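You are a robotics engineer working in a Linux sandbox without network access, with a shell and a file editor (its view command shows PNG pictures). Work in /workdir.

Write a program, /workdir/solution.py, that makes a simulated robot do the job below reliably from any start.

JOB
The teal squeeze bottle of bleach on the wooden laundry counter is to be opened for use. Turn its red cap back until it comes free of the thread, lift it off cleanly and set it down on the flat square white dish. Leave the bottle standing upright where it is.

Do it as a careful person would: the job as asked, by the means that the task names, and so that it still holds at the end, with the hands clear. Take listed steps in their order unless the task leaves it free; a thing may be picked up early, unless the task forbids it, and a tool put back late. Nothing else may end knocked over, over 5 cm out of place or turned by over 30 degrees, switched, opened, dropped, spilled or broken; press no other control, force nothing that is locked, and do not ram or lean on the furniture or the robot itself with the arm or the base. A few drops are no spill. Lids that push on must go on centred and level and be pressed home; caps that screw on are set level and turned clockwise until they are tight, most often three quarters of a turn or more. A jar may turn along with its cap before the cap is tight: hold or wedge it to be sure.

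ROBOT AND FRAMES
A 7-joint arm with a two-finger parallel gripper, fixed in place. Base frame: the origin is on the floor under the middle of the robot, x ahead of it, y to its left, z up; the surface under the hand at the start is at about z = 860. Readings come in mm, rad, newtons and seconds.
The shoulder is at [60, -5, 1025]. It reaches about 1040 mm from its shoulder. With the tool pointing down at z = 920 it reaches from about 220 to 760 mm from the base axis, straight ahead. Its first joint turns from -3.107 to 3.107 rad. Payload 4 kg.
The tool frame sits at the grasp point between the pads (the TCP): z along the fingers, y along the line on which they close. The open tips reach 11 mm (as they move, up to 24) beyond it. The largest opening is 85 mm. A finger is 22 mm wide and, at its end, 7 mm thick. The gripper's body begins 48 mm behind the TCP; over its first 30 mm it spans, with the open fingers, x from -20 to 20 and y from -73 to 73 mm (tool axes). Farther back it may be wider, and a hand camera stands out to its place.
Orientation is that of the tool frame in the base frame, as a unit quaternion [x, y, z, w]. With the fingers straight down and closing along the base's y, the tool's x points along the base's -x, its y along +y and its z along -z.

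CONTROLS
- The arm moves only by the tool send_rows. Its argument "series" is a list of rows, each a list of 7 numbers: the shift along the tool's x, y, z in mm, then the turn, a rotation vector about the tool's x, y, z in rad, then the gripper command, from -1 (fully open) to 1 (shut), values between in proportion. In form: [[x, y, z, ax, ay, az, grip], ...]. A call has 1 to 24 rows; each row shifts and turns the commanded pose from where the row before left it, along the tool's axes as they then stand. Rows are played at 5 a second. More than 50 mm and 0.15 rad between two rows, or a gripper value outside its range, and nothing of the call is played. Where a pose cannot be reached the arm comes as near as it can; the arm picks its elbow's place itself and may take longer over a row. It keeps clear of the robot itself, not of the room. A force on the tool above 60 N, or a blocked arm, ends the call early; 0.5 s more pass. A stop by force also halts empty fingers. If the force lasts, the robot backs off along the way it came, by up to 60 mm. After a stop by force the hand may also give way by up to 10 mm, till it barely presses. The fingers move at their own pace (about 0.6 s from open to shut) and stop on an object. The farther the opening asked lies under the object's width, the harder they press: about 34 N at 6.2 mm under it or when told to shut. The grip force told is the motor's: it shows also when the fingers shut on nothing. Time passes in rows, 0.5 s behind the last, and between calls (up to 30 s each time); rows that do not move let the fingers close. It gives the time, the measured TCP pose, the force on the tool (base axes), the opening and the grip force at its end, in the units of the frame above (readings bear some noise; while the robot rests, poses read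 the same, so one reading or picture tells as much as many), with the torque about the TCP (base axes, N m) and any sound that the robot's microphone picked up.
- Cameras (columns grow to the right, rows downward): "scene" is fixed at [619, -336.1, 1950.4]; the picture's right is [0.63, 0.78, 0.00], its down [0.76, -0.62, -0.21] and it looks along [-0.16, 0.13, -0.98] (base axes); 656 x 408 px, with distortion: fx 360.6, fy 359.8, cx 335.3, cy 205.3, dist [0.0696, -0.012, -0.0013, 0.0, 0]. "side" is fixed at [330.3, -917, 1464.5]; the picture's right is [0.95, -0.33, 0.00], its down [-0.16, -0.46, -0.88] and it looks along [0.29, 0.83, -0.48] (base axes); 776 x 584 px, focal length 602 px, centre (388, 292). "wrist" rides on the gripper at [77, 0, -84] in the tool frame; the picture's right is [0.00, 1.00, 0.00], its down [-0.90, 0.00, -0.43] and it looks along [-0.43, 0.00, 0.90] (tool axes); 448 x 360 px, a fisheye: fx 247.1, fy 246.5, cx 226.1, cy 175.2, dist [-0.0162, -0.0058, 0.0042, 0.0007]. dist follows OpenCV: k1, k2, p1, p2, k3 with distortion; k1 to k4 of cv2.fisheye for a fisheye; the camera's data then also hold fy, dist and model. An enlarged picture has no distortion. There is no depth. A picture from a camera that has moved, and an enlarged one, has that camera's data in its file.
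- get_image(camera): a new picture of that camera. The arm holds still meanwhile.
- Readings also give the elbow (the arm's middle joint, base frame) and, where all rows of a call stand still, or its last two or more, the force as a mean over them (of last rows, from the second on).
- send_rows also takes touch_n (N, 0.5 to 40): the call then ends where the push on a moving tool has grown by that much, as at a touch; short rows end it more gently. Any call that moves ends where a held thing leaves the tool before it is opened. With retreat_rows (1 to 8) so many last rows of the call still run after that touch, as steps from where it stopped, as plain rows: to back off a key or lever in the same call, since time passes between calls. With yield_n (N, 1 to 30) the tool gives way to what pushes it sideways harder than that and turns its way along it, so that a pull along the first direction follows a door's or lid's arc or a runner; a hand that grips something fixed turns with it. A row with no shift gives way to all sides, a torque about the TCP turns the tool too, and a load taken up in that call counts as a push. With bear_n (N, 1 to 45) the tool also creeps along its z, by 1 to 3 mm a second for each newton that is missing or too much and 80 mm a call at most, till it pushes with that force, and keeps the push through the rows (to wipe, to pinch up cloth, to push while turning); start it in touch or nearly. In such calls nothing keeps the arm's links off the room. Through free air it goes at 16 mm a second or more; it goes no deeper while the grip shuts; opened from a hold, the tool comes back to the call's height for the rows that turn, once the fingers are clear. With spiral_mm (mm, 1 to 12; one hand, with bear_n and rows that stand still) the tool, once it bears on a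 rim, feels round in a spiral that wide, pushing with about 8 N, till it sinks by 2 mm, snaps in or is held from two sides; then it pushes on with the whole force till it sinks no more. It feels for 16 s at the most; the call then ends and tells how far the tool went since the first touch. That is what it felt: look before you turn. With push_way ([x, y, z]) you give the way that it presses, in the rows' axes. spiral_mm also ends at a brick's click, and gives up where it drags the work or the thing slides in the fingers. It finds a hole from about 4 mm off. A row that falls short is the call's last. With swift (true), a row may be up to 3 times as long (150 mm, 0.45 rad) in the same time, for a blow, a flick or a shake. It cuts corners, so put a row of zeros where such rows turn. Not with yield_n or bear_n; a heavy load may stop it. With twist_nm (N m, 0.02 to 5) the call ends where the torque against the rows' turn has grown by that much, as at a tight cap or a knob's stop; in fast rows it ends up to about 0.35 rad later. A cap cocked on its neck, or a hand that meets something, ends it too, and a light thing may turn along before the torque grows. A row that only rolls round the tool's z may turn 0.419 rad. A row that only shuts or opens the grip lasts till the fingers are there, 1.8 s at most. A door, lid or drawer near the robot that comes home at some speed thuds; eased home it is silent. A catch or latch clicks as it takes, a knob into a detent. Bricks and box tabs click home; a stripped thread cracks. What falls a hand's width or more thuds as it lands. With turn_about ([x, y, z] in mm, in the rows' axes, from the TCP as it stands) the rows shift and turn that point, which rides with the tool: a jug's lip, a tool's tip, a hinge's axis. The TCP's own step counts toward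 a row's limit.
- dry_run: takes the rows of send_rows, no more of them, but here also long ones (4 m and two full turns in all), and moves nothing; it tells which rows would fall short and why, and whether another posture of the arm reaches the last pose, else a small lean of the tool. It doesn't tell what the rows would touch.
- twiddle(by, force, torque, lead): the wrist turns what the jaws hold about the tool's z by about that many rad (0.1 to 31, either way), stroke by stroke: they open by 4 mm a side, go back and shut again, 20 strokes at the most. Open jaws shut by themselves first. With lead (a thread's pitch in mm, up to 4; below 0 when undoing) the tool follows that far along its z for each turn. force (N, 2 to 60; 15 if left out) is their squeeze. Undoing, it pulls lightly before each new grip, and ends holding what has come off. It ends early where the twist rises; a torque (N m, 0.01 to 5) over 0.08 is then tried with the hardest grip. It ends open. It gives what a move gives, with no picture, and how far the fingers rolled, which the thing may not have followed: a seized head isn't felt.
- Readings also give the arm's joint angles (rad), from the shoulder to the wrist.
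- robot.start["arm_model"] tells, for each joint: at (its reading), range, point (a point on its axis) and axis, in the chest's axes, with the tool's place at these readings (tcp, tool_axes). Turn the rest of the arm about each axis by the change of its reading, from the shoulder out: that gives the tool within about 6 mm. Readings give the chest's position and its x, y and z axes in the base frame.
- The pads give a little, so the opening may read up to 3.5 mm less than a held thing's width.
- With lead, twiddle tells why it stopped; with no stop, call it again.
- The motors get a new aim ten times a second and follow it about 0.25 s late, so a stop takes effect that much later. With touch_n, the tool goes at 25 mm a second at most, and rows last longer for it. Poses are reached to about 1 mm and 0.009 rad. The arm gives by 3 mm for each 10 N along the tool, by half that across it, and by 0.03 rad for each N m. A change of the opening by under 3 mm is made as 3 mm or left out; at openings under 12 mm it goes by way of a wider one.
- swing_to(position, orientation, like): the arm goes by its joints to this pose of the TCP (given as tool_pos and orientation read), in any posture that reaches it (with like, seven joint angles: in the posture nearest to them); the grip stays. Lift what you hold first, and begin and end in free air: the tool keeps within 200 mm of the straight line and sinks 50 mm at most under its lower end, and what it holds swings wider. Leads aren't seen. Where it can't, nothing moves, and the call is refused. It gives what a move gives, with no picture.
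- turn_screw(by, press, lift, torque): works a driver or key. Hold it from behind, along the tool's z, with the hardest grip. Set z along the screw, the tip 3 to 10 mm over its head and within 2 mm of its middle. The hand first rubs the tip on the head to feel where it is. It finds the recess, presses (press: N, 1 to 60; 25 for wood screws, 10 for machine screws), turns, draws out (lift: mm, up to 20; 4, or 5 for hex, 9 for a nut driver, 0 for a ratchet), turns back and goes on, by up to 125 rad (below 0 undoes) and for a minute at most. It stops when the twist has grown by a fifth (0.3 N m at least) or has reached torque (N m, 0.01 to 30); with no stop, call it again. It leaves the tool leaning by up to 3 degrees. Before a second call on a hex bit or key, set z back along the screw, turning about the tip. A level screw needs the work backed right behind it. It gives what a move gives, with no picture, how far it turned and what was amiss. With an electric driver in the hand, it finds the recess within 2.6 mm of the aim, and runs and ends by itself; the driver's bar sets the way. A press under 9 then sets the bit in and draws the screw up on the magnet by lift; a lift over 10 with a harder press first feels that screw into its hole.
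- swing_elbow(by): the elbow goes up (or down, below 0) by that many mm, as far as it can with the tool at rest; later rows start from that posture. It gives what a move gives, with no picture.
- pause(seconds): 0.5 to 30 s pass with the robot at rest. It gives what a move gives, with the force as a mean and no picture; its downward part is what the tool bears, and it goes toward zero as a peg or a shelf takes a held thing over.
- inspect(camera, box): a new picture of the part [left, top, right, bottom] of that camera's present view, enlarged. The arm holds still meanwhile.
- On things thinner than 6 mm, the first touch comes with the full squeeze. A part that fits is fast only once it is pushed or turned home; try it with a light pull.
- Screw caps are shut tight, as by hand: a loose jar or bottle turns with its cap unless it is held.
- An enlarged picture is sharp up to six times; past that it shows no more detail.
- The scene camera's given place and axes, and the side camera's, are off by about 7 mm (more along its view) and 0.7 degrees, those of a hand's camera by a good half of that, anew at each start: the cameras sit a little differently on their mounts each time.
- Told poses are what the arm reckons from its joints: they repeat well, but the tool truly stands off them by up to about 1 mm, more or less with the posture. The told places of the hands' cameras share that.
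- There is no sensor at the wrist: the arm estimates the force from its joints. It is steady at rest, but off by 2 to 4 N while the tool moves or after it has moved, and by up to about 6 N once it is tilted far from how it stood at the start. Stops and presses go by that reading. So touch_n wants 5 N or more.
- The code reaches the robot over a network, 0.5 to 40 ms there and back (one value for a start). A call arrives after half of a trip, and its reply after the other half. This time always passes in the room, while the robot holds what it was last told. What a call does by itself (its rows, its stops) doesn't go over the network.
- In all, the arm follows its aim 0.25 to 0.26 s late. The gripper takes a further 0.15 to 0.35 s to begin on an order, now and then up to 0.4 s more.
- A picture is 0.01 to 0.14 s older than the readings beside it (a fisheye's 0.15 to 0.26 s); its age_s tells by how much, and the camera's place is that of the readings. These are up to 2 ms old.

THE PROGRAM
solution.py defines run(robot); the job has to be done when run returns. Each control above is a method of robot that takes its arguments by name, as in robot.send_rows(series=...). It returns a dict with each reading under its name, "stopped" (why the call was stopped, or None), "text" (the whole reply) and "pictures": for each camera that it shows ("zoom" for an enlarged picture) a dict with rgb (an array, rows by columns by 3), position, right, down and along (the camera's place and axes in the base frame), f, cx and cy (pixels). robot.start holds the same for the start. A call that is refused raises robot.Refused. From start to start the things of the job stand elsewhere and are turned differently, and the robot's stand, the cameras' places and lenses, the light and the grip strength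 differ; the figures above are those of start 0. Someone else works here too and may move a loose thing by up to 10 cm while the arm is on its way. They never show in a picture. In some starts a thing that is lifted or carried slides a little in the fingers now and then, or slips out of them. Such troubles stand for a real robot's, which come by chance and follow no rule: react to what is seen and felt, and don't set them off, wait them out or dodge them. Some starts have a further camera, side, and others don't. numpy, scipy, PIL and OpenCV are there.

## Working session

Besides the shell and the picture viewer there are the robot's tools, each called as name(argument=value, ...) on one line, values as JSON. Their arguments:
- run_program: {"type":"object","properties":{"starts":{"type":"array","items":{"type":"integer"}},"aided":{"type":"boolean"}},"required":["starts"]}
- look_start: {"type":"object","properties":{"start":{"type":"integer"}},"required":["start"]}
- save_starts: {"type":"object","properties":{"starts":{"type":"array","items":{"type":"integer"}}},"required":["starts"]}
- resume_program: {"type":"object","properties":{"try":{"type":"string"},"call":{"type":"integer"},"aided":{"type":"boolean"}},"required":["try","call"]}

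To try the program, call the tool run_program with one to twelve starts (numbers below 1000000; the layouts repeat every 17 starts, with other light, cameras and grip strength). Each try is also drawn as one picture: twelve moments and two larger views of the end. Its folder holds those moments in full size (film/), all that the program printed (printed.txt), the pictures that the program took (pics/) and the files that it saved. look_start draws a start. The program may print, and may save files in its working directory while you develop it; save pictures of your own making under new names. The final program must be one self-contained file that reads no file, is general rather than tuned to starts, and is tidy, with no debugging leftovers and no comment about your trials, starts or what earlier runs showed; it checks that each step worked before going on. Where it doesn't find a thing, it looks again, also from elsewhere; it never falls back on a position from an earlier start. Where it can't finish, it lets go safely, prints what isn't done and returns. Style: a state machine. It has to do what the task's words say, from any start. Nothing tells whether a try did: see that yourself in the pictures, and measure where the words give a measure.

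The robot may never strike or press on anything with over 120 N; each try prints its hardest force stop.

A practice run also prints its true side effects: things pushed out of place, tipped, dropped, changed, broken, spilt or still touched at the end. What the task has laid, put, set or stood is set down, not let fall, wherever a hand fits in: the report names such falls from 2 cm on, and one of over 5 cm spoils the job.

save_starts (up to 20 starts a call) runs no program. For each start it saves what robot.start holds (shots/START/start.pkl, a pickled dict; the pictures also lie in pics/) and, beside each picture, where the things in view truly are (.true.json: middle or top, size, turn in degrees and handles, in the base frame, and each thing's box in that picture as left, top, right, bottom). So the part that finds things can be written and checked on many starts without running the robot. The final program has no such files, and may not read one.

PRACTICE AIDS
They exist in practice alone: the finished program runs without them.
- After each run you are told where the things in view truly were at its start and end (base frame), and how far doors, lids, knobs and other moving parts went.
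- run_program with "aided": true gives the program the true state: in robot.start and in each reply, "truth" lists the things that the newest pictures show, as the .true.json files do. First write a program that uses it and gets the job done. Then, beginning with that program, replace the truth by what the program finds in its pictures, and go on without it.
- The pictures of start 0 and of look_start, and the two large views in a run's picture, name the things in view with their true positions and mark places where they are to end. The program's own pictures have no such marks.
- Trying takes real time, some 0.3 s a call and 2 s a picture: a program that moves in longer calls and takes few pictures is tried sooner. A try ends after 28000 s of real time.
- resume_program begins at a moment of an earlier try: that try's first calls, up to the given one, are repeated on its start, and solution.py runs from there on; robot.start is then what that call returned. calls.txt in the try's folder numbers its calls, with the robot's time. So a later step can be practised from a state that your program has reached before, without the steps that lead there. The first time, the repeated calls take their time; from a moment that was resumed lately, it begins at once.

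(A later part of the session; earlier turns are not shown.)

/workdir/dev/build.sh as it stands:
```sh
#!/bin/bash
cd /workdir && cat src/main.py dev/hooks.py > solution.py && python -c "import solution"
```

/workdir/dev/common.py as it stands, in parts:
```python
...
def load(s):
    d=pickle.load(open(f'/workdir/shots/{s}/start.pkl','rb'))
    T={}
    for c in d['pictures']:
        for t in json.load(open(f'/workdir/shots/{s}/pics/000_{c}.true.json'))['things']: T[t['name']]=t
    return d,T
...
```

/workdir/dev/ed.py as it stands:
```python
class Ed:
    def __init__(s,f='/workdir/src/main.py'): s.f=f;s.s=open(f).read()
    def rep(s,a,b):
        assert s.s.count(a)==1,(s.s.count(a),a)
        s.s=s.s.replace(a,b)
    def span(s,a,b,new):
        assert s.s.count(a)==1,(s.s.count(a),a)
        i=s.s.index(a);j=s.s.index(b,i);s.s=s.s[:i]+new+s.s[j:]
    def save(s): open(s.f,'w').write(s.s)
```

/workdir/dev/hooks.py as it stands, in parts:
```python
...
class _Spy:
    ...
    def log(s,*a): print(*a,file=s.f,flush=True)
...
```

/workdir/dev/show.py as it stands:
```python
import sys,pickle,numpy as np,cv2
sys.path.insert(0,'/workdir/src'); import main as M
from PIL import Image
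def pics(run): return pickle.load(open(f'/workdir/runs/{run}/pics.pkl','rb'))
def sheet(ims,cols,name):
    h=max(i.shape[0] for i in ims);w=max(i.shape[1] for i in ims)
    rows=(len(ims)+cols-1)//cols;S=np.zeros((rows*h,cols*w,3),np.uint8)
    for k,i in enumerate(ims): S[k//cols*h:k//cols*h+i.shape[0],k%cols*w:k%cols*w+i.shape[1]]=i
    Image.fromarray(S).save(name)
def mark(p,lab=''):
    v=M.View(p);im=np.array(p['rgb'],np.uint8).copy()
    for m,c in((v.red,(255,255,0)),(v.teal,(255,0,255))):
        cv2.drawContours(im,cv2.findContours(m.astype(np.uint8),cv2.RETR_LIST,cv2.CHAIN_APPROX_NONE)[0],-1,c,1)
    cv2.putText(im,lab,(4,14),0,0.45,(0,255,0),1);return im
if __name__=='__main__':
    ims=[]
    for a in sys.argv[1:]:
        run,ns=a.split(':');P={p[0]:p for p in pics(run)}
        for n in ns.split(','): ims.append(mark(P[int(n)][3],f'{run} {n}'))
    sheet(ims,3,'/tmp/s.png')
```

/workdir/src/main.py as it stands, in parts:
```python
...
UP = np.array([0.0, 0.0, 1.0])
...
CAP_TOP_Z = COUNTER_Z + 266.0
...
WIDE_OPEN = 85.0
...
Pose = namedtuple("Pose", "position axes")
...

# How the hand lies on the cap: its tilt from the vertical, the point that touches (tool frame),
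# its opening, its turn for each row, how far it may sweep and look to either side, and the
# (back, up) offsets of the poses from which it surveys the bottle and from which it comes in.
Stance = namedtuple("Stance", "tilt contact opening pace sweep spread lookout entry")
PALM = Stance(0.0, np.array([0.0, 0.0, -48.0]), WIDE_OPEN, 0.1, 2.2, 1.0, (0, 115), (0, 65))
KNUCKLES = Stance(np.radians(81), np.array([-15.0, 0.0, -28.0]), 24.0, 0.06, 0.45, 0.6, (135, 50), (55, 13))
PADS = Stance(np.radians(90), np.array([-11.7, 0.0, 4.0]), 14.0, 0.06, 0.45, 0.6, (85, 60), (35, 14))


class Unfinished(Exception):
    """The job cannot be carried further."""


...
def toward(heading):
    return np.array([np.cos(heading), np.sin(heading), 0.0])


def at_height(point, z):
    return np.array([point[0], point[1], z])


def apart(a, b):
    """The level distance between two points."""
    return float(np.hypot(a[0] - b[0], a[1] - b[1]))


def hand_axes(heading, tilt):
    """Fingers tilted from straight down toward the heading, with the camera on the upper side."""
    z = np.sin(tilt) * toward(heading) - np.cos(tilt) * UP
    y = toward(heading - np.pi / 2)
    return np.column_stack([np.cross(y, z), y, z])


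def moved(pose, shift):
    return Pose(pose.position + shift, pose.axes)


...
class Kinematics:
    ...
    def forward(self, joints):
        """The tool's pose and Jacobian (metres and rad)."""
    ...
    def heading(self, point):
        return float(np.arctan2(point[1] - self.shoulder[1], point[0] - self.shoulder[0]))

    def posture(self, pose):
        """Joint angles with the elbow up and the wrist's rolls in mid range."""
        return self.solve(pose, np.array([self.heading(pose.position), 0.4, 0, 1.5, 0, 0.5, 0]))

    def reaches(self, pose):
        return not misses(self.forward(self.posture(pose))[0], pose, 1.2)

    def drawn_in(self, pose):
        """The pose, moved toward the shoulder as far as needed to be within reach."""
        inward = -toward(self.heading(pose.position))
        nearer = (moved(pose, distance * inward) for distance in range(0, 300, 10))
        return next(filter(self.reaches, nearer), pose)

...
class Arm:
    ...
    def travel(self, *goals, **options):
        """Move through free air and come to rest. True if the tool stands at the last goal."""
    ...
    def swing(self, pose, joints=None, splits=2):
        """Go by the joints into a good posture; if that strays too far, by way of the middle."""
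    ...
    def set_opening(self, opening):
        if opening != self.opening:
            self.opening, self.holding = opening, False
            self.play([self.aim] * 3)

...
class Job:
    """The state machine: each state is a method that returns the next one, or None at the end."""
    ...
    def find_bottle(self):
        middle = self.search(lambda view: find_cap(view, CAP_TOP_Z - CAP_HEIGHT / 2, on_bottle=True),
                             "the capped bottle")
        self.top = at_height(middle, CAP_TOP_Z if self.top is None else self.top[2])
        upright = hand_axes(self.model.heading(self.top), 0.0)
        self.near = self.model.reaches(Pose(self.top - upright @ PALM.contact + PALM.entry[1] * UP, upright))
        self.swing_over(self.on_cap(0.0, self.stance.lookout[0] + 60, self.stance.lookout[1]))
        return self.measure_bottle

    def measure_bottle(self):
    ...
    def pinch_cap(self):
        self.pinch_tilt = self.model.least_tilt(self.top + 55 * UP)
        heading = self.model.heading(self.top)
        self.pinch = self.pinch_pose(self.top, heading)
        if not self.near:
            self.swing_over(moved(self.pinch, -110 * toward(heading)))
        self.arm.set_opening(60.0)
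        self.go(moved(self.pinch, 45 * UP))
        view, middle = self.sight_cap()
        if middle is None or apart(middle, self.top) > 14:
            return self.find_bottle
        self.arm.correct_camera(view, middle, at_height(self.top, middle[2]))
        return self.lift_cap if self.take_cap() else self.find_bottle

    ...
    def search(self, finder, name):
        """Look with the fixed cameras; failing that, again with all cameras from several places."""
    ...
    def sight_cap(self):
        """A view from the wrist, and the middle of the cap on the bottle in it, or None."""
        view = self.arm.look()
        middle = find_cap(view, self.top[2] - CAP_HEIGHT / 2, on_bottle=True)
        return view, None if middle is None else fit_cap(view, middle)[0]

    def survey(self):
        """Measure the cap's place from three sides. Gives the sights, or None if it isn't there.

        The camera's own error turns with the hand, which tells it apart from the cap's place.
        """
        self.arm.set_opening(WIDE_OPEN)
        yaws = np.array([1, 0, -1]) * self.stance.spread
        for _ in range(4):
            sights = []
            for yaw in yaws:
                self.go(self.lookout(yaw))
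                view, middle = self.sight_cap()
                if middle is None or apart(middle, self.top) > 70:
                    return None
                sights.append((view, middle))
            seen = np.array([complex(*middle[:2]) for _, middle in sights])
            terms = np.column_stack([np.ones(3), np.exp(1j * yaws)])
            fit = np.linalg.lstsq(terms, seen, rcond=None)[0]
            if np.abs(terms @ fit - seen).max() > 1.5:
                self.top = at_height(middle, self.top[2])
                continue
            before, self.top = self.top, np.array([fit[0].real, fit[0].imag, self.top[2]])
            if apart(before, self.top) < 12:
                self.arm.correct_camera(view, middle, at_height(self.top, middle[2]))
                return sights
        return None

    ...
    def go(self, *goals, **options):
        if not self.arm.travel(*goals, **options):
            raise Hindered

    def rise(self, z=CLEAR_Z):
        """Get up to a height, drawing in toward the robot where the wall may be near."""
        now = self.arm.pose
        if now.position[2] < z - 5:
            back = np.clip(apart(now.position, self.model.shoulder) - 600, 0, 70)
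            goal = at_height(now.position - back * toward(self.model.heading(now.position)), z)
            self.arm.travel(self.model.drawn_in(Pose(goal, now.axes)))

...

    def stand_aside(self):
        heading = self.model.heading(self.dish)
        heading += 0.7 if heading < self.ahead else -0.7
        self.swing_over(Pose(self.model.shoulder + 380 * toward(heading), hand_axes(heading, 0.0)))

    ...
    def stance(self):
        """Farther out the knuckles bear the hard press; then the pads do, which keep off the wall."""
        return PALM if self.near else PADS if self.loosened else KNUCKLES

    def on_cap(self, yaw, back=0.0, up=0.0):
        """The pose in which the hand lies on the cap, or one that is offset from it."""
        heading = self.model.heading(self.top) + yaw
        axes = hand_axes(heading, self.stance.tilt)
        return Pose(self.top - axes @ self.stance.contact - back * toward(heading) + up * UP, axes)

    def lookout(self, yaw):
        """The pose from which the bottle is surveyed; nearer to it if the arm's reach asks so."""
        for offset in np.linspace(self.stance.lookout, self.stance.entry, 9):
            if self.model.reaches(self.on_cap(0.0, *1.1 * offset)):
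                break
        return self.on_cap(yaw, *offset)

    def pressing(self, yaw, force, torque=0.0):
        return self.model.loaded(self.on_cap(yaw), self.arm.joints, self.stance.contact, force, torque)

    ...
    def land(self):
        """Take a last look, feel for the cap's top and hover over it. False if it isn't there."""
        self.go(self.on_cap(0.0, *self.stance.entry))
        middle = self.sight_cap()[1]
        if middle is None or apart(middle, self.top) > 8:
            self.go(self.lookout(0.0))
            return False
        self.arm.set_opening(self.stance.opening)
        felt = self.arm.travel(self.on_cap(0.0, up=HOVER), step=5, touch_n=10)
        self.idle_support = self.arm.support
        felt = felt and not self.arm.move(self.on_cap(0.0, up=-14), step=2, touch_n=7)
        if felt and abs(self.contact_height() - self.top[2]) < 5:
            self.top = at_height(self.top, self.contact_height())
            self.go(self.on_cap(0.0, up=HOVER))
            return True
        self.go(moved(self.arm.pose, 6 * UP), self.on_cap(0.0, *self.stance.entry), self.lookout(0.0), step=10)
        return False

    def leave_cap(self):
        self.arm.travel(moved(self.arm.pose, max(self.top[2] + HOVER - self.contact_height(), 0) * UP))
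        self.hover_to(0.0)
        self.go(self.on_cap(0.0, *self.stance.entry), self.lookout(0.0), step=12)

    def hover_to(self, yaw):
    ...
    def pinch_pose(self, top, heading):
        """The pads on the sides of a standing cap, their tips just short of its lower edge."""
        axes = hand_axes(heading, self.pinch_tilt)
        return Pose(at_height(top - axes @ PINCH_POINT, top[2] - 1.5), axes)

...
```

View /tmp/s.png

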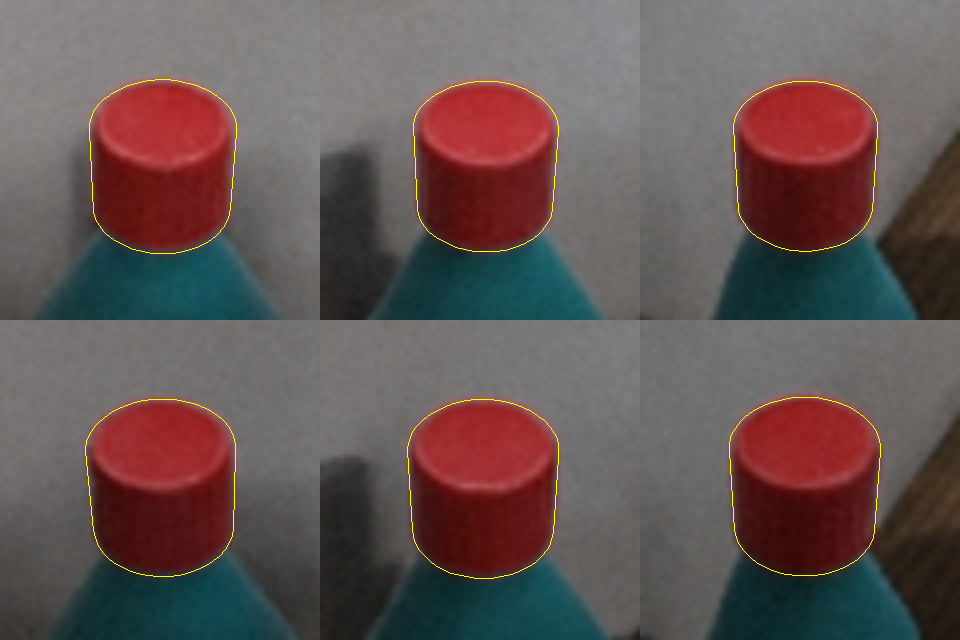

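```bash
cd /workdir/dev && python - <<'E'
from ed import Ed
e=Ed()
e.span('# How the hand lies on the cap','\n\nclass Unfinished','''# How the hand lies on the cap: its tilt from the vertical, the point that touches (tool frame),
# its opening, its turn for each row, how far it may sweep to either side, and the (back, up)
# offset of the pose from which it comes in.
Stance = namedtuple("Stance", "tilt contact opening pace sweep entry")
PALM = Stance(0.0, np.array([0.0, 0.0, -48.0]), WIDE_OPEN, 0.1, 2.2, (0, 65))
KNUCKLES = Stance(np.radians(81), np.array([-15.0, 0.0, -28.0]), 24.0, 0.06, 0.45, (65, 14))
PADS = Stance(np.radians(90), np.array([-11.7, 0.0, 4.0]), 14.0, 0.06, 0.45, (38, 14))
''')
e.rep('''        self.swing_over(self.on_cap(0.0, self.stance.lookout[0] + 60, self.stance.lookout[1]))
''','''        self.swing_over(self.lookouts()[0.0])
''')
e.rep('''        heading = self.model.heading(self.top)
        self.pinch = self.pinch_pose(self.top, heading)
        if not self.near:
            self.swing_over(moved(self.pinch, -110 * toward(heading)))
''','''        self.pinch = self.pinch_pose(self.top, self.model.heading(self.top))
''')
e.rep('''        yaws = np.array([1, 0, -1]) * self.stance.spread
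        for _ in range(4):
            sights = []
            for yaw in yaws:
                self.go(self.lookout(yaw))
''','''        for _ in range(4):
            sights, lookouts = [], self.lookouts()
            for pose in lookouts.values():
                self.go(pose)
''')
e.rep('np.exp(1j * yaws)','np.exp(1j * np.array(list(lookouts)))')
e.rep('np.abs(terms @ fit - seen).max() > 1.5','np.abs(terms @ fit - seen).max() > 3.5')
e.span('    def rise(self','    def stand_aside','''    def raised(self, pose, z):
        """A pose taken up to a height, and drawn in toward the robot where the wall may be near."""
        back = np.clip(apart(pose.position, self.model.shoulder) - 590, 0, 100)
        goal = pose.position - back * toward(self.model.heading(pose.position))
        return self.model.drawn_in(Pose(at_height(goal, max(z, goal[2])), pose.axes))

    def rise(self, z=CLEAR_Z):
        if self.arm.pose.position[2] < z - 5:
            self.arm.travel(self.raised(self.arm.pose, z))

    def swing_over(self, pose):
        self.rise()
        if not self.arm.swing(self.raised(pose, self.CLEAR_Z)):
            raise Hindered

''')
e.span('    def lookout(self, yaw)','    def pressing','')
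e.rep('''    def survey(self):
''','''    def lookouts(self):
        """Three poses, by their yaw, with the fingers pointing at the cap as steeply as the arm reaches."""
        for tilt in np.radians(np.arange(0, 86, 5)):
            poses = {}
            for yaw in np.array([1, 0, -1]) * (1 - 0.35 * tilt):
                axes = hand_axes(self.model.heading(self.top) + yaw, tilt)
                poses[yaw] = Pose(self.top + 25 * UP - 55 * axes[:, 2], axes)
            if all(map(self.model.reaches, poses.values())):
                return poses
        raise Unfinished("the bottle is out of reach")

    def survey(self):
''')
e.rep('''        self.go(self.on_cap(0.0, *self.stance.entry))
        middle = self.sight_cap()[1]
        if middle is None or apart(middle, self.top) > 8:
            self.go(self.lookout(0.0))
            return False
''','''        entry = self.on_cap(0.0, *self.stance.entry)
        if not self.near:
            self.swing_over(entry)
        self.go(entry)
        middle = self.sight_cap()[1]
        if middle is None or apart(middle, self.top) > 11:
            return False
''')
e.rep('''        self.go(moved(self.arm.pose, 6 * UP), self.on_cap(0.0, *self.stance.entry), self.lookout(0.0), step=10)
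''','''        self.go(moved(self.arm.pose, 6 * UP), entry, step=10)
''')
e.rep('''        self.go(self.on_cap(0.0, *self.stance.entry), self.lookout(0.0), step=12)
''','''        self.go(self.on_cap(0.0, *self.stance.entry), step=12)
''')
e.rep('''        self.swing_over(self.lookouts()[0.0])
        return self.measure_bottle
''','''        return self.measure_bottle
''')
e.rep('''        self.arm.set_opening(WIDE_OPEN)
        for _ in range(4):
''','''        self.swing_over(self.lookouts()[0.0])
        self.arm.set_opening(WIDE_OPEN)
        for _ in range(4):
''')
e.save()
E
./build.sh; cat > t5.py <<'E'
import sys,pickle,time;sys.path.insert(0,'/workdir/src')
from main import *
np.set_printoptions(precision=2,suppress=True,linewidth=200)
class R: start=pickle.load(open('/workdir/shots/0/start.pkl','rb'))
j=Job(R);m=j.model
P=np.array([[0,0,24],[92,0,-81],[-58,0,-80],[-11,0,24]])
for r in [280,350,450,500,540,580,590,610,640,670,700,760,840,880,920]:
    t=time.time();j.top=at_height(m.shoulder+r*toward(.3),CAP_TOP_Z)
    up=hand_axes(.3,0);j.near=m.reaches(Pose(j.top-up@PALM.contact+PALM.entry[1]*UP,up))
    try: L=j.lookouts()
    except Exception as e: print(r,e);continue
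    t=time.time()-t
    a=j.raised(L[0.0],j.CLEAR_Z);qa=m.posture(a);o=''
    for j.loosened in (False,True):
        b=j.raised(j.on_cap(0,*j.stance.entry),j.CLEAR_Z);qb=m.posture(b)
        for q0 in (qa,m.posture(j.raised(list(L.values())[2],j.CLEAR_Z))):
            pts=np.vstack([p.position+P@p.axes.T for p in (m.forward(q0+s*(qb-q0))[0] for s in np.linspace(0,1,21))])
            o+=f" out {((pts-j.top)@toward(.3)).max():.0f} z {pts[:,2].min():.0f}"
        o+=f" q2 {qb[1]:.2f} q6 {qb[5]:.2f} {m.reaches(b)}|"
    print(r,'near' if j.near else 'far','tilt %.0f'%np.degrees(np.arccos(-L[0.0].axes[2,2])),m.posture(list(L.values())[0]),o,round(t,2))
E
python t5.py
```

```text
280 near tilt 0 [-0.01 -0.06 -0.27  1.4  -0.02  1.8   1.03]  out 92 z 1212 out 92 z 1212 q2 -0.04 q6 1.90 True| out 92 z 1212 out 92 z 1212 q2 -0.04 q6 1.90 True| 0.0
350 near tilt 0 [ 0.04  0.12 -0.31  1.23  0.04  1.8   0.96]  out 92 z 1212 out 92 z 1212 q2 0.13 q6 1.91 True| out 92 z 1212 out 92 z 1212 q2 0.13 q6 1.91 True| 0.0
450 near tilt 0 [ 0.14  0.39 -0.3   0.88  0.12  1.89  0.92]  out 92 z 1212 out 92 z 1211 q2 0.40 q6 2.01 True| out 92 z 1212 out 92 z 1211 q2 0.40 q6 2.01 True| 0.0
500 near tilt 0 [ 0.2   0.55 -0.28  0.61  0.16  1.99  0.93]  out 42 z 1212 out 42 z 1211 q2 0.40 q6 2.01 True| out 42 z 1212 out 42 z 1211 q2 0.40 q6 2.01 True| 0.0
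540 near tilt 5 [ 0.17  0.64 -0.28  0.45  0.11  2.01  0.92]  out 60 z 1211 out 9 z 1210 q2 0.40 q6 2.01 True| out 60 z 1211 out 9 z 1210 q2 0.40 q6 2.01 True| 0.01
580 near tilt 15 [ 0.06  0.63 -0.33  0.5  -0.01  1.86  0.89]  out 54 z 1209 out 13 z 1209 q2 0.40 q6 2.01 True| out 54 z 1209 out 13 z 1209 q2 0.40 q6 2.01 True| 0.02
590 far tilt 15 [ 0.08  0.68 -0.32  0.42 -0.    1.9   0.88]  out 77 z 1191 out 75 z 1187 q2 -0.05 q6 -0.38 True| out 103 z 1178 out 103 z 1172 q2 0.01 q6 -0.73 True| 0.03
610 far tilt 20 [ 0.03  0.67 -0.35  0.48 -0.06  1.8   0.87]  out 63 z 1191 out 80 z 1190 q2 -0.00 q6 -0.38 True| out 88 z 1177 out 107 z 1176 q2 0.06 q6 -0.73 True| 0.03
640 far tilt 25 [-0.01  0.7  -0.38  0.47 -0.1   1.73  0.86]  out 29 z 1191 out 53 z 1183 q2 0.03 q6 -0.38 True| out 54 z 1177 out 81 z 1170 q2 0.11 q6 -0.72 True| 0.04
670 far tilt 30 [-0.04  0.72 -0.4   0.47 -0.14  1.65  0.86]  out -10 z 1191 out 12 z 1177 q2 0.03 q6 -0.38 True| out 13 z 1177 out 39 z 1165 q2 0.11 q6 -0.72 True| 0.04
700 far tilt 35 [-0.07  0.74 -0.43  0.49 -0.17  1.55  0.86]  out -49 z 1191 out -27 z 1172 q2 0.03 q6 -0.38 True| out -27 z 1178 out -2 z 1160 q2 0.11 q6 -0.72 True| 0.05
760 far tilt 45 [-0.13  0.79 -0.51  0.56 -0.23  1.32  0.88]  out -89 z 1191 out -61 z 1166 q2 0.11 q6 -0.37 True| out -75 z 1178 out -43 z 1156 q2 0.17 q6 -0.71 True| 0.06
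840 far tilt 55 [-0.11  0.93 -0.57  0.45 -0.25  1.16  0.89]  out -103 z 1191 out -74 z 1163 q2 0.29 q6 -0.32 True| out -94 z 1178 out -60 z 1155 q2 0.33 q6 -0.64 True| 0.07
880 far tilt 60 [-0.09  1.01 -0.62  0.37 -0.25  1.09  0.9 ]  out -108 z 1191 out -80 z 1162 q2 0.37 q6 -0.28 True| out -102 z 1178 out -68 z 1154 q2 0.41 q6 -0.59 True| 0.08
920 far tilt 70 [-0.17  1.05 -0.81  0.56 -0.25  0.78  1.01]  out -111 z 1191 out -92 z 1150 q2 0.46 q6 -0.22 True| out -114 z 1178 out -83 z 1138 q2 0.49 q6 -0.53 True| 0.09
```

```bash
cd /workdir/dev && python - <<'E'
import json,glob,numpy as np
for L in range(17):
    T={}
    for s in range(L,77,17):
        for f in glob.glob(f'/workdir/shots/{s}/pics/*.true.json'):
            d=json.load(open(f))
            for t in (d if isinstance(d,list) else d.get('things',[])):
                if isinstance(t,dict): T[t['name']]=t
    b=np.array(T['thick bleach bottle']['centre'][:2])-[60,-5];di=np.array(T['tablet dish']['centre'][:2])-[60,-5]
    p=T.get('hand spa plug')
    if p:
        a=np.radians(p['yaw']+90);n=np.array([np.cos(a),np.sin(a)])
        print(L,'r %.0f'%np.hypot(*b),'head %.0f'%np.degrees(np.arctan2(b[1],b[0])),'normal %.0f'%np.degrees(a),'plug %.0f'%((np.array(p['centre'][:2])-[60,-5])@n),'bottle %.0f'%(b@n),'dish r %.0f'%np.hypot(*di))
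    else: print(L,np.hypot(*b))
E
```

```text
0 757.7149859940741
1 r 704 head 36 normal 46 plug 824 bottle 694 dish r 449
2 833.0186072351565
3 834.8568739610402
4 755.8438992278762
5 482.4106134819175
6 495.62586696014966
7 641.038220389393
8 743.3034373659252
9 750.8588415940775
10 465.1161145348546
11 480.5257537323052
12 751.3640928338272
13 673.5725647619564
14 504.23109781131114
15 512.0009765615687
16 393.15391388106514
```

```bash
cd /workdir/dev && python - <<'E'
from show import *
import glob
ims=[]
for L in (7,13,14,15,6,16):
    for s in range(L,77,17):
        f=glob.glob(f'/workdir/shots/{s}/pics/*side.png')
        if f: ims.append(cv2.putText(np.array(Image.open(f[0]).convert('RGB').resize((517,389))),str(s),(5,20),0,.7,(0,255,0),2));break
sheet(ims,3,'/tmp/s.png')
E
```

```text
(no output)
```

View /tmp/s.png

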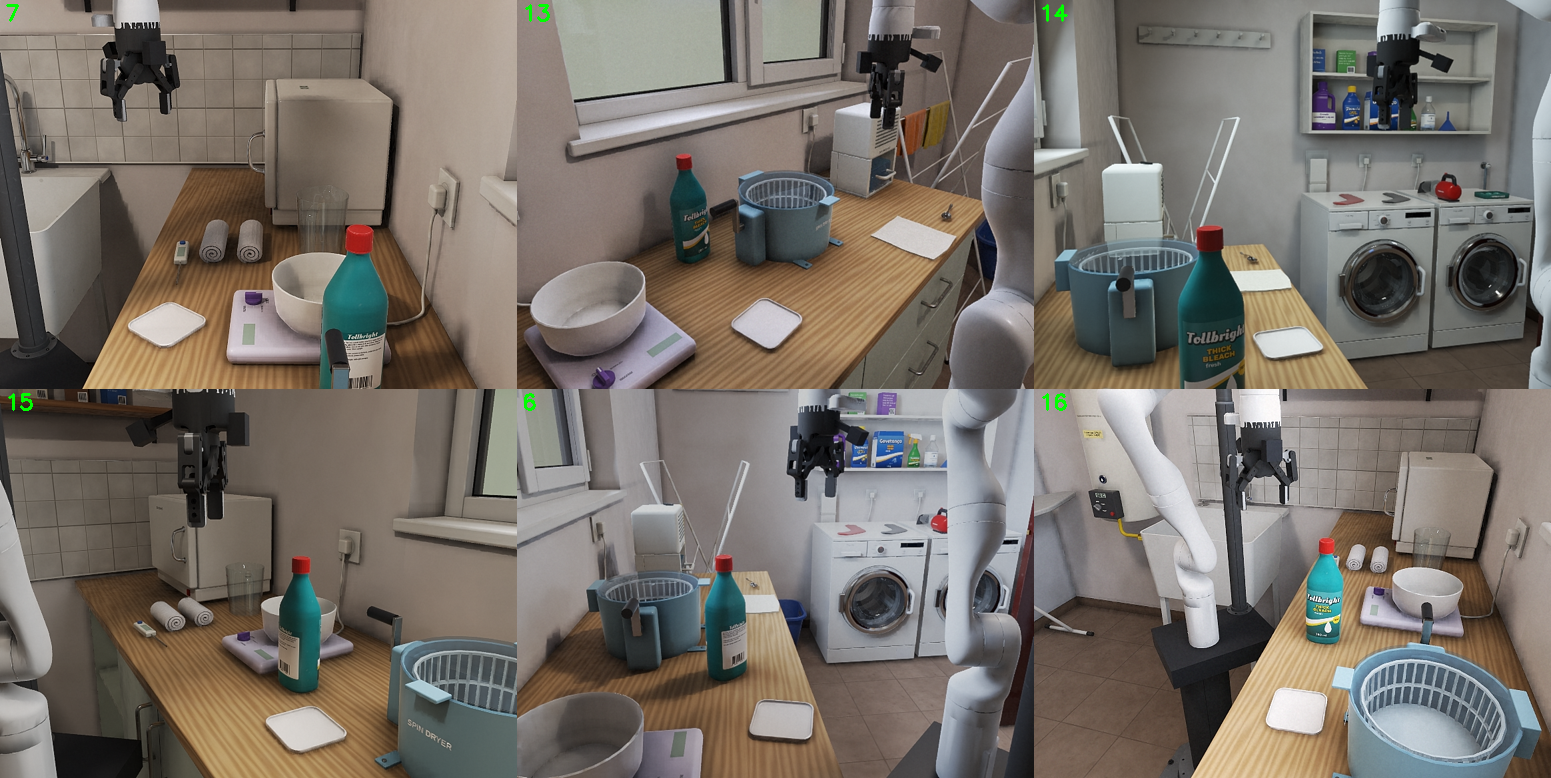

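run_program(starts=[19,24,41,47,48,54], aided=true)

```text
start 19: the program ran to its end; ended at 395 s after 194 calls; force stops 0; side effects: none; picture: runs/034_start19/film.png
truly, at the start (base frame, mm): thick bleach bottle middle [392.0, -769.0, 991.0], turned 59.0 degrees; tablet dish middle [74.0, -543.0, 864.0], turned -19.0 degrees; spin dryer crank middle [300.0, -627.0, 1013.0], turned to 0.0 degrees (shut 0.0, open 360.0)
truly, at the end (base frame, mm): thick bleach bottle middle [394.0, -765.0, 991.0], turned 70.0 degrees; tablet dish middle [74.0, -543.0, 864.0], turned -19.0 degrees; lid middle [78.0, -543.0, 878.0], turned 39.0 degrees; spin dryer crank middle [300.0, -627.0, 1013.0], turned to 0.0 degrees (shut 0.0, open 360.0); spin dryer lid middle [163.0, -772.0, 1014.0], turned to -0.0 degrees (shut 0.0, open 95.0); spin dryer basket middle [166.0, -774.0, 932.0], turned to 0.0 degrees (shut 0.0, open 360.0)
truly, parts that move: spin dryer crank turns from 0 (shut) to 360 (open) degrees: 0 at the start, 0 to 0 on the way, 0 at the end; spin dryer lid turns from 0 (shut) to 95 (open) degrees: -0 at the start, -0 to -0 on the way, -0 at the end; spin dryer basket turns from 0 (shut) to 360 (open) degrees: 0 at the start, 0 to 0 on the way, 0 at the end; hand spa dial turns from 0 (shut) to 120 (open) degrees: 0 at the start, 0 to 0 on the way, 0 at the end
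Done: the cap lies on the dish and the bottle stands open in its place.
find_bottle measure_bottle loosen measure_bottle turn_bottle_back measure_bottle turn_bottle_back measure_bottle loosen measure_bottle unscrew measure_bottle pinch_cap lift_cap find_dish aim_at_dish set_down verify

start 24: the program ran to its end; ended at 238 s after 114 calls; force stops 0; side effects: none; picture: runs/034_start24/film.png
truly, at the start (base frame, mm): thick bleach bottle middle [577.0, 374.0, 991.0], turned -127.0 degrees; tablet dish middle [234.0, 300.0, 864.0], turned -86.0 degrees; hand spa dial middle [326.0, 432.0, 897.0], turned to 0.0 degrees (shut 0.0, open 120.0); bath thermometer middle [65.0, 467.0, 868.0], turned -43.0 degrees; thermometer button middle [4.0, 524.0, 878.0], slid to -0.0 (shut 0.0, open 3.0); rolled face cloth middle [64.0, 573.0, 886.0]; rolled face cloth middle [127.0, 630.0, 886.0]
truly, at the end (base frame, mm): thick bleach bottle middle [576.0, 374.0, 991.0], turned -125.0 degrees; tablet dish middle [234.0, 300.0, 864.0], turned -86.0 degrees; lid middle [232.0, 299.0, 878.0], turned -16.0 degrees; hand spa dial middle [326.0, 432.0, 897.0], turned to 0.0 degrees (shut 0.0, open 120.0); hand spa middle [428.0, 456.0, 915.0], turned -48.0 degrees; bath thermometer middle [65.0, 467.0, 868.0], turned -43.0 degrees
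truly, parts that move: hand spa dial turns from 0 (shut) to 120 (open) degrees: 0 at the start, 0 to 0 on the way, 0 at the end; thermometer button slides from 0 (shut) to 3 (open) mm: -0 at the start, -0 to -0 on the way, -0 at the end; spin dryer crank turns from 0 (shut) to 360 (open) degrees: 0 at the start, 0 to 0 on the way, 0 at the end; spin dryer lid turns from 0 (shut) to 95 (open) degrees: -0 at the start, -0 to -0 on the way, -0 at the end; spin dryer basket turns from 0 (shut) to 360 (open) degrees: 0 at the start, 0 to 0 on the way, 0 at the end
Done: the cap lies on the dish and the bottle stands open in its place.
find_bottle measure_bottle loosen measure_bottle unscrew measure_bottle pinch_cap lift_cap find_dish aim_at_dish set_down verify

start 41: the program ran to its end; ended at 242 s after 114 calls; force stops 0; side effects: none; picture: runs/034_start41/film.png
truly, at the start (base frame, mm): thick bleach bottle middle [577.0, 374.0, 991.0], turned -127.0 degrees; tablet dish middle [234.0, 300.0, 864.0], turned -86.0 degrees; hand spa dial middle [326.0, 432.0, 897.0], turned to 0.0 degrees (shut 0.0, open 120.0); bath thermometer middle [65.0, 467.0, 868.0], turned -43.0 degrees; thermometer button middle [4.0, 524.0, 878.0], slid to -0.0 (shut 0.0, open 3.0); rolled face cloth middle [64.0, 573.0, 886.0]; lid middle [577.0, 374.0, 1112.0], turned -127.0 degrees
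truly, at the end (base frame, mm): thick bleach bottle middle [577.0, 374.0, 991.0], turned -126.0 degrees; tablet dish middle [234.0, 300.0, 864.0], turned -86.0 degrees; lid middle [233.0, 303.0, 878.0], turned -10.0 degrees; hand spa dial middle [326.0, 432.0, 897.0], turned to 0.0 degrees (shut 0.0, open 120.0); hand spa middle [428.0, 456.0, 915.0], turned -48.0 degrees; bath thermometer middle [65.0, 467.0, 868.0], turned -43.0 degrees
truly, parts that move: hand spa dial turns from 0 (shut) to 120 (open) degrees: 0 at the start, 0 to 0 on the way, 0 at the end; thermometer button slides from 0 (shut) to 3 (open) mm: -0 at the start, -0 to -0 on the way, -0 at the end; spin dryer crank turns from 0 (shut) to 360 (open) degrees: 0 at the start, 0 to 0 on the way, 0 at the end; spin dryer lid turns from 0 (shut) to 95 (open) degrees: -0 at the start, -0 to -0 on the way, -0 at the end; spin dryer basket turns from 0 (shut) to 360 (open) degrees: 0 at the start, 0 to 0 on the way, 0 at the end
Done: the cap lies on the dish and the bottle stands open in its place.
find_bottle measure_bottle loosen measure_bottle unscrew measure_bottle pinch_cap lift_cap find_dish aim_at_dish set_down verify

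start 47: the program ran to its end; ended at 240 s after 113 calls; force stops 0; side effects: none; picture: runs/034_start47/film.png
truly, at the start (base frame, mm): thick bleach bottle middle [570.0, -445.0, 991.0], turned -126.0 degrees; tablet dish middle [378.0, -195.0, 864.0], turned 52.0 degrees; hand spa dial middle [628.0, -39.0, 897.0], turned to 0.0 degrees (shut 0.0, open 120.0)
truly, at the end (base frame, mm): thick bleach bottle middle [570.0, -444.0, 991.0], turned -124.0 degrees; tablet dish middle [378.0, -195.0, 864.0], turned 52.0 degrees; spin dryer crank middle [464.0, -378.0, 1013.0], turned to 0.0 degrees (shut 0.0, open 360.0); lid middle [374.0, -191.0, 878.0], turned -133.0 degrees; spin dryer lid middle [328.0, -523.0, 1014.0], turned to -0.0 degrees (shut 0.0, open 95.0); hand spa dial middle [628.0, -39.0, 897.0], turned to 0.0 degrees (shut 0.0, open 120.0); spin dryer basket middle [331.0, -526.0, 932.0], turned to 0.0 degrees (shut 0.0, open 360.0); hand spa middle [663.0, -138.0, 915.0], turned -132.0 degrees
truly, parts that move: hand spa dial turns from 0 (shut) to 120 (open) degrees: 0 at the start, 0 to 0 on the way, 0 at the end; spin dryer crank turns from 0 (shut) to 360 (open) degrees: 0 at the start, 0 to 0 on the way, 0 at the end; spin dryer lid turns from 0 (shut) to 95 (open) degrees: -0 at the start, -0 to -0 on the way, -0 at the end; spin dryer basket turns from 0 (shut) to 360 (open) degrees: 0 at the start, 0 to 0 on the way, 0 at the end
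Done: the cap lies on the dish and the bottle stands open in its place.
find_bottle measure_bottle loosen measure_bottle unscrew measure_bottle pinch_cap lift_cap find_dish aim_at_dish set_down verify

start 48: the program ran to its end; ended at 181 s after 88 calls; force stops 0; side effects: none; picture: runs/034_start48/film.png
truly, at the start (base frame, mm): thick bleach bottle middle [460.0, 302.0, 991.0], turned -119.0 degrees; tablet dish middle [501.0, 68.0, 864.0], turned -124.0 degrees; lid middle [460.0, 302.0, 1112.0], turned -119.0 degrees; spin dryer crank middle [630.0, 314.0, 1013.0], turned to 0.0 degrees (shut 0.0, open 360.0)
truly, at the end (base frame, mm): thick bleach bottle middle [460.0, 302.0, 991.0], turned -118.0 degrees; tablet dish middle [501.0, 68.0, 864.0], turned -124.0 degrees; lid middle [496.0, 68.0, 878.0], turned 34.0 degrees; spin dryer crank middle [630.0, 314.0, 1013.0], turned to 0.0 degrees (shut 0.0, open 360.0); spin dryer lid middle [777.0, 180.0, 1014.0], turned to -0.0 degrees (shut 0.0, open 95.0); spin dryer basket middle [780.0, 183.0, 932.0], turned to 0.0 degrees (shut 0.0, open 360.0)
truly, parts that move: spin dryer crank turns from 0 (shut) to 360 (open) degrees: 0 at the start, 0 to 0 on the way, 0 at the end; hand spa dial turns from 0 (shut) to 120 (open) degrees: 0 at the start, 0 to 0 on the way, 0 at the end; spin dryer lid turns from 0 (shut) to 95 (open) degrees: -0 at the start, -0 to -0 on the way, -0 at the end; spin dryer basket turns from 0 (shut) to 360 (open) degrees: 0 at the start, 0 to 0 on the way, 0 at the end
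Done: the cap lies on the dish and the bottle stands open in its place.
find_bottle measure_bottle loosen measure_bottle unscrew measure_bottle pinch_cap lift_cap find_dish aim_at_dish set_down verify

start 54: the program ran to its end; ended at 250 s after 115 calls; force stops 0; side effects: none; picture: runs/034_start54/film.png
truly, at the start (base frame, mm): thick bleach bottle middle [841.0, 290.0, 991.0], turned -69.0 degrees; tablet dish middle [601.0, 109.0, 864.0], turned 83.0 degrees; spin dryer crank middle [716.0, 243.0, 1013.0], turned to 0.0 degrees (shut 0.0, open 360.0); hand spa dial middle [404.0, 451.0, 897.0], turned to 0.0 degrees (shut 0.0, open 120.0); hand spa middle [507.0, 473.0, 915.0], turned -50.0 degrees
truly, at the end (base frame, mm): thick bleach bottle middle [841.0, 290.0, 991.0], turned -67.0 degrees; tablet dish middle [601.0, 109.0, 864.0], turned 83.0 degrees; spin dryer crank middle [716.0, 243.0, 1013.0], turned to 0.0 degrees (shut 0.0, open 360.0); lid middle [604.0, 106.0, 878.0], turned -89.0 degrees; spin dryer lid middle [841.0, 88.0, 1014.0], turned to -0.0 degrees (shut 0.0, open 95.0); spin dryer basket middle [845.0, 90.0, 932.0], turned to 0.0 degrees (shut 0.0, open 360.0)
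truly, parts that move: spin dryer crank turns from 0 (shut) to 360 (open) degrees: 0 at the start, 0 to 0 on the way, 0 at the end; hand spa dial turns from 0 (shut) to 120 (open) degrees: 0 at the start, 0 to 0 on the way, 0 at the end; spin dryer lid turns from 0 (shut) to 95 (open) degrees: -0 at the start, -0 to -0 on the way, -0 at the end; spin dryer basket turns from 0 (shut) to 360 (open) degrees: 0 at the start, 0 to 0 on the way, 0 at the end
Done: the cap lies on the dish and the bottle stands open in its place.
find_bottle measure_bottle loosen measure_bottle unscrew measure_bottle pinch_cap lift_cap find_dish aim_at_dish set_down verify
```

```bash
cd /workdir/dev && cat > sv.py <<'E'
import glob,re,sys,numpy as np
for f in sorted(sum([glob.glob(f'/workdir/runs/{a}*/log.txt') for a in sys.argv[1:]],[])):
    o=[];tm=0;tl=0
    for l in open(f):
        m=re.search(r'B=\S+ y\S+ t(\S+)',l)
        if m: tm=max(tm,float(m[1]))
        m=re.match(r'   -> measure_bottle top \[([^\]]*)\] yaw (\S+) .* B=(\S+) y(\S+) t\S+(?: L=(\S+) rel(\S+) t(\S+))?',l)
        if m and m[2]!='None':
            t=np.array(m[1].split(),float);b=np.array(m[3].split(','),float)
            o.append(f"{np.hypot(*(t-b)[:2]):.1f}mm/{(float(m[2])-float(m[4])+90)%180-90:.0f}deg(rel{m[6]},t{m[7]})")
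    print(f.split('/')[-2],' '.join(o),'max tilt',tm)
E
python sv.py 034; python qs.py 034; python slide.py 034
```

```text
034_start19 1.2mm/-1deg(rel0,t0) 1.0mm/0deg(rel42,t0) 1.7mm/1deg(rel19,t0) 1.1mm/-1deg(rel14,t0) 1.0mm/-1deg(rel90,t0) 0.9mm/-2deg(rel44,t0) max tilt 0
034_start24 0.8mm/1deg(rel0,t0) 0.9mm/-1deg(rel75,t0) 0.9mm/-1deg(rel37,t0) max tilt 0
034_start41 1.3mm/1deg(rel0,t0) 1.3mm/0deg(rel76,t0) 1.3mm/0deg(rel41,t0) max tilt 0
034_start47 0.4mm/0deg(rel0,t0) 1.0mm/-2deg(rel75,t0) 1.2mm/0deg(rel35,t0) max tilt 0
034_start48 1.2mm/-1deg(rel0,t0) 0.7mm/1deg(rel76,t0) 0.8mm/0deg(rel42,t0) max tilt 0
034_start54 0.6mm/1deg(rel0,t0) 0.8mm/-1deg(rel75,t0) 0.6mm/-1deg(rel40,t0) max tilt 0
034_start19 L 2 r=836 measur:1.6/0.8/0.3 loosen:1.7/1.4/1.7 unscre:1.8/0.8/1.0 aim_at:1.4/0.4/0.2 set_do:0.7/0.6/0.7 verify:1.4/0.6/0.6
034_start24 L 7 r=638 measur:1.7/1.3/0.3 loosen:1.4/0.8/1.1 unscre:1.8/1.4/0.8 aim_at:0.8/0.2/0.0 set_do:0.8/0.1/0.4 verify:0.8/0.2/0.2
034_start41 L 7 r=635 measur:1.7/1.3/0.3 loosen:1.4/0.8/1.1 unscre:1.8/1.4/0.9 aim_at:0.8/0.2/0.0 set_do:0.8/0.1/0.4 verify:0.8/0.2/0.2
034_start47 L 13 r=682 measur:1.0/1.2/0.4 loosen:0.8/1.0/1.1 unscre:0.9/1.3/0.8 aim_at:0.5/0.0/0.0 set_do:0.4/0.2/0.8 verify:0.6/0.2/0.4
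034_start48 L 14 r=495 measur:0.7/0.2/0.1 loosen:0.7/0.1/0.1 unscre:0.8/0.3/0.2 aim_at:0.2/0.1/0.0 set_do:0.0/0.2/0.1 verify:0.2/0.2/0.1
034_start54 L 3 r=830 measur:0.9/0.8/0.3 loosen:1.1/1.4/1.7 unscre:1.1/1.0/1.0 aim_at:0.4/0.3/0.1 set_do:1.1/0.6/0.8 verify:0.9/0.5/0.6
034_start19 lift dF=0.6 35.1/30.4 13/0 12/0 13/43 12/43 11/0 11/0 11/0 12/0
034_start24 lift dF=0.8 35.2/42.0 12/0 12/0 11/14 11/14 11/1 11/1 11/1 11/1
034_start41 lift dF=0.7 35.4/28.0 12/0 12/0 11/15 12/0 13/0 12/0 12/0 12/0
034_start47 lift dF=-0.5 34.8/27.7 12/0 11/0 11/25 6/4 3/8 3/8 3/7 3/7
034_start48 lift dF=0.7 35.5/43.7 12/0 12/0 12/0 13/0 12/0 12/0 12/0 12/0
034_start54 lift dF=-0.2 34.6/28.0 13/0 13/0 14/42 14/42 13/0 13/0 13/0 12/1
```

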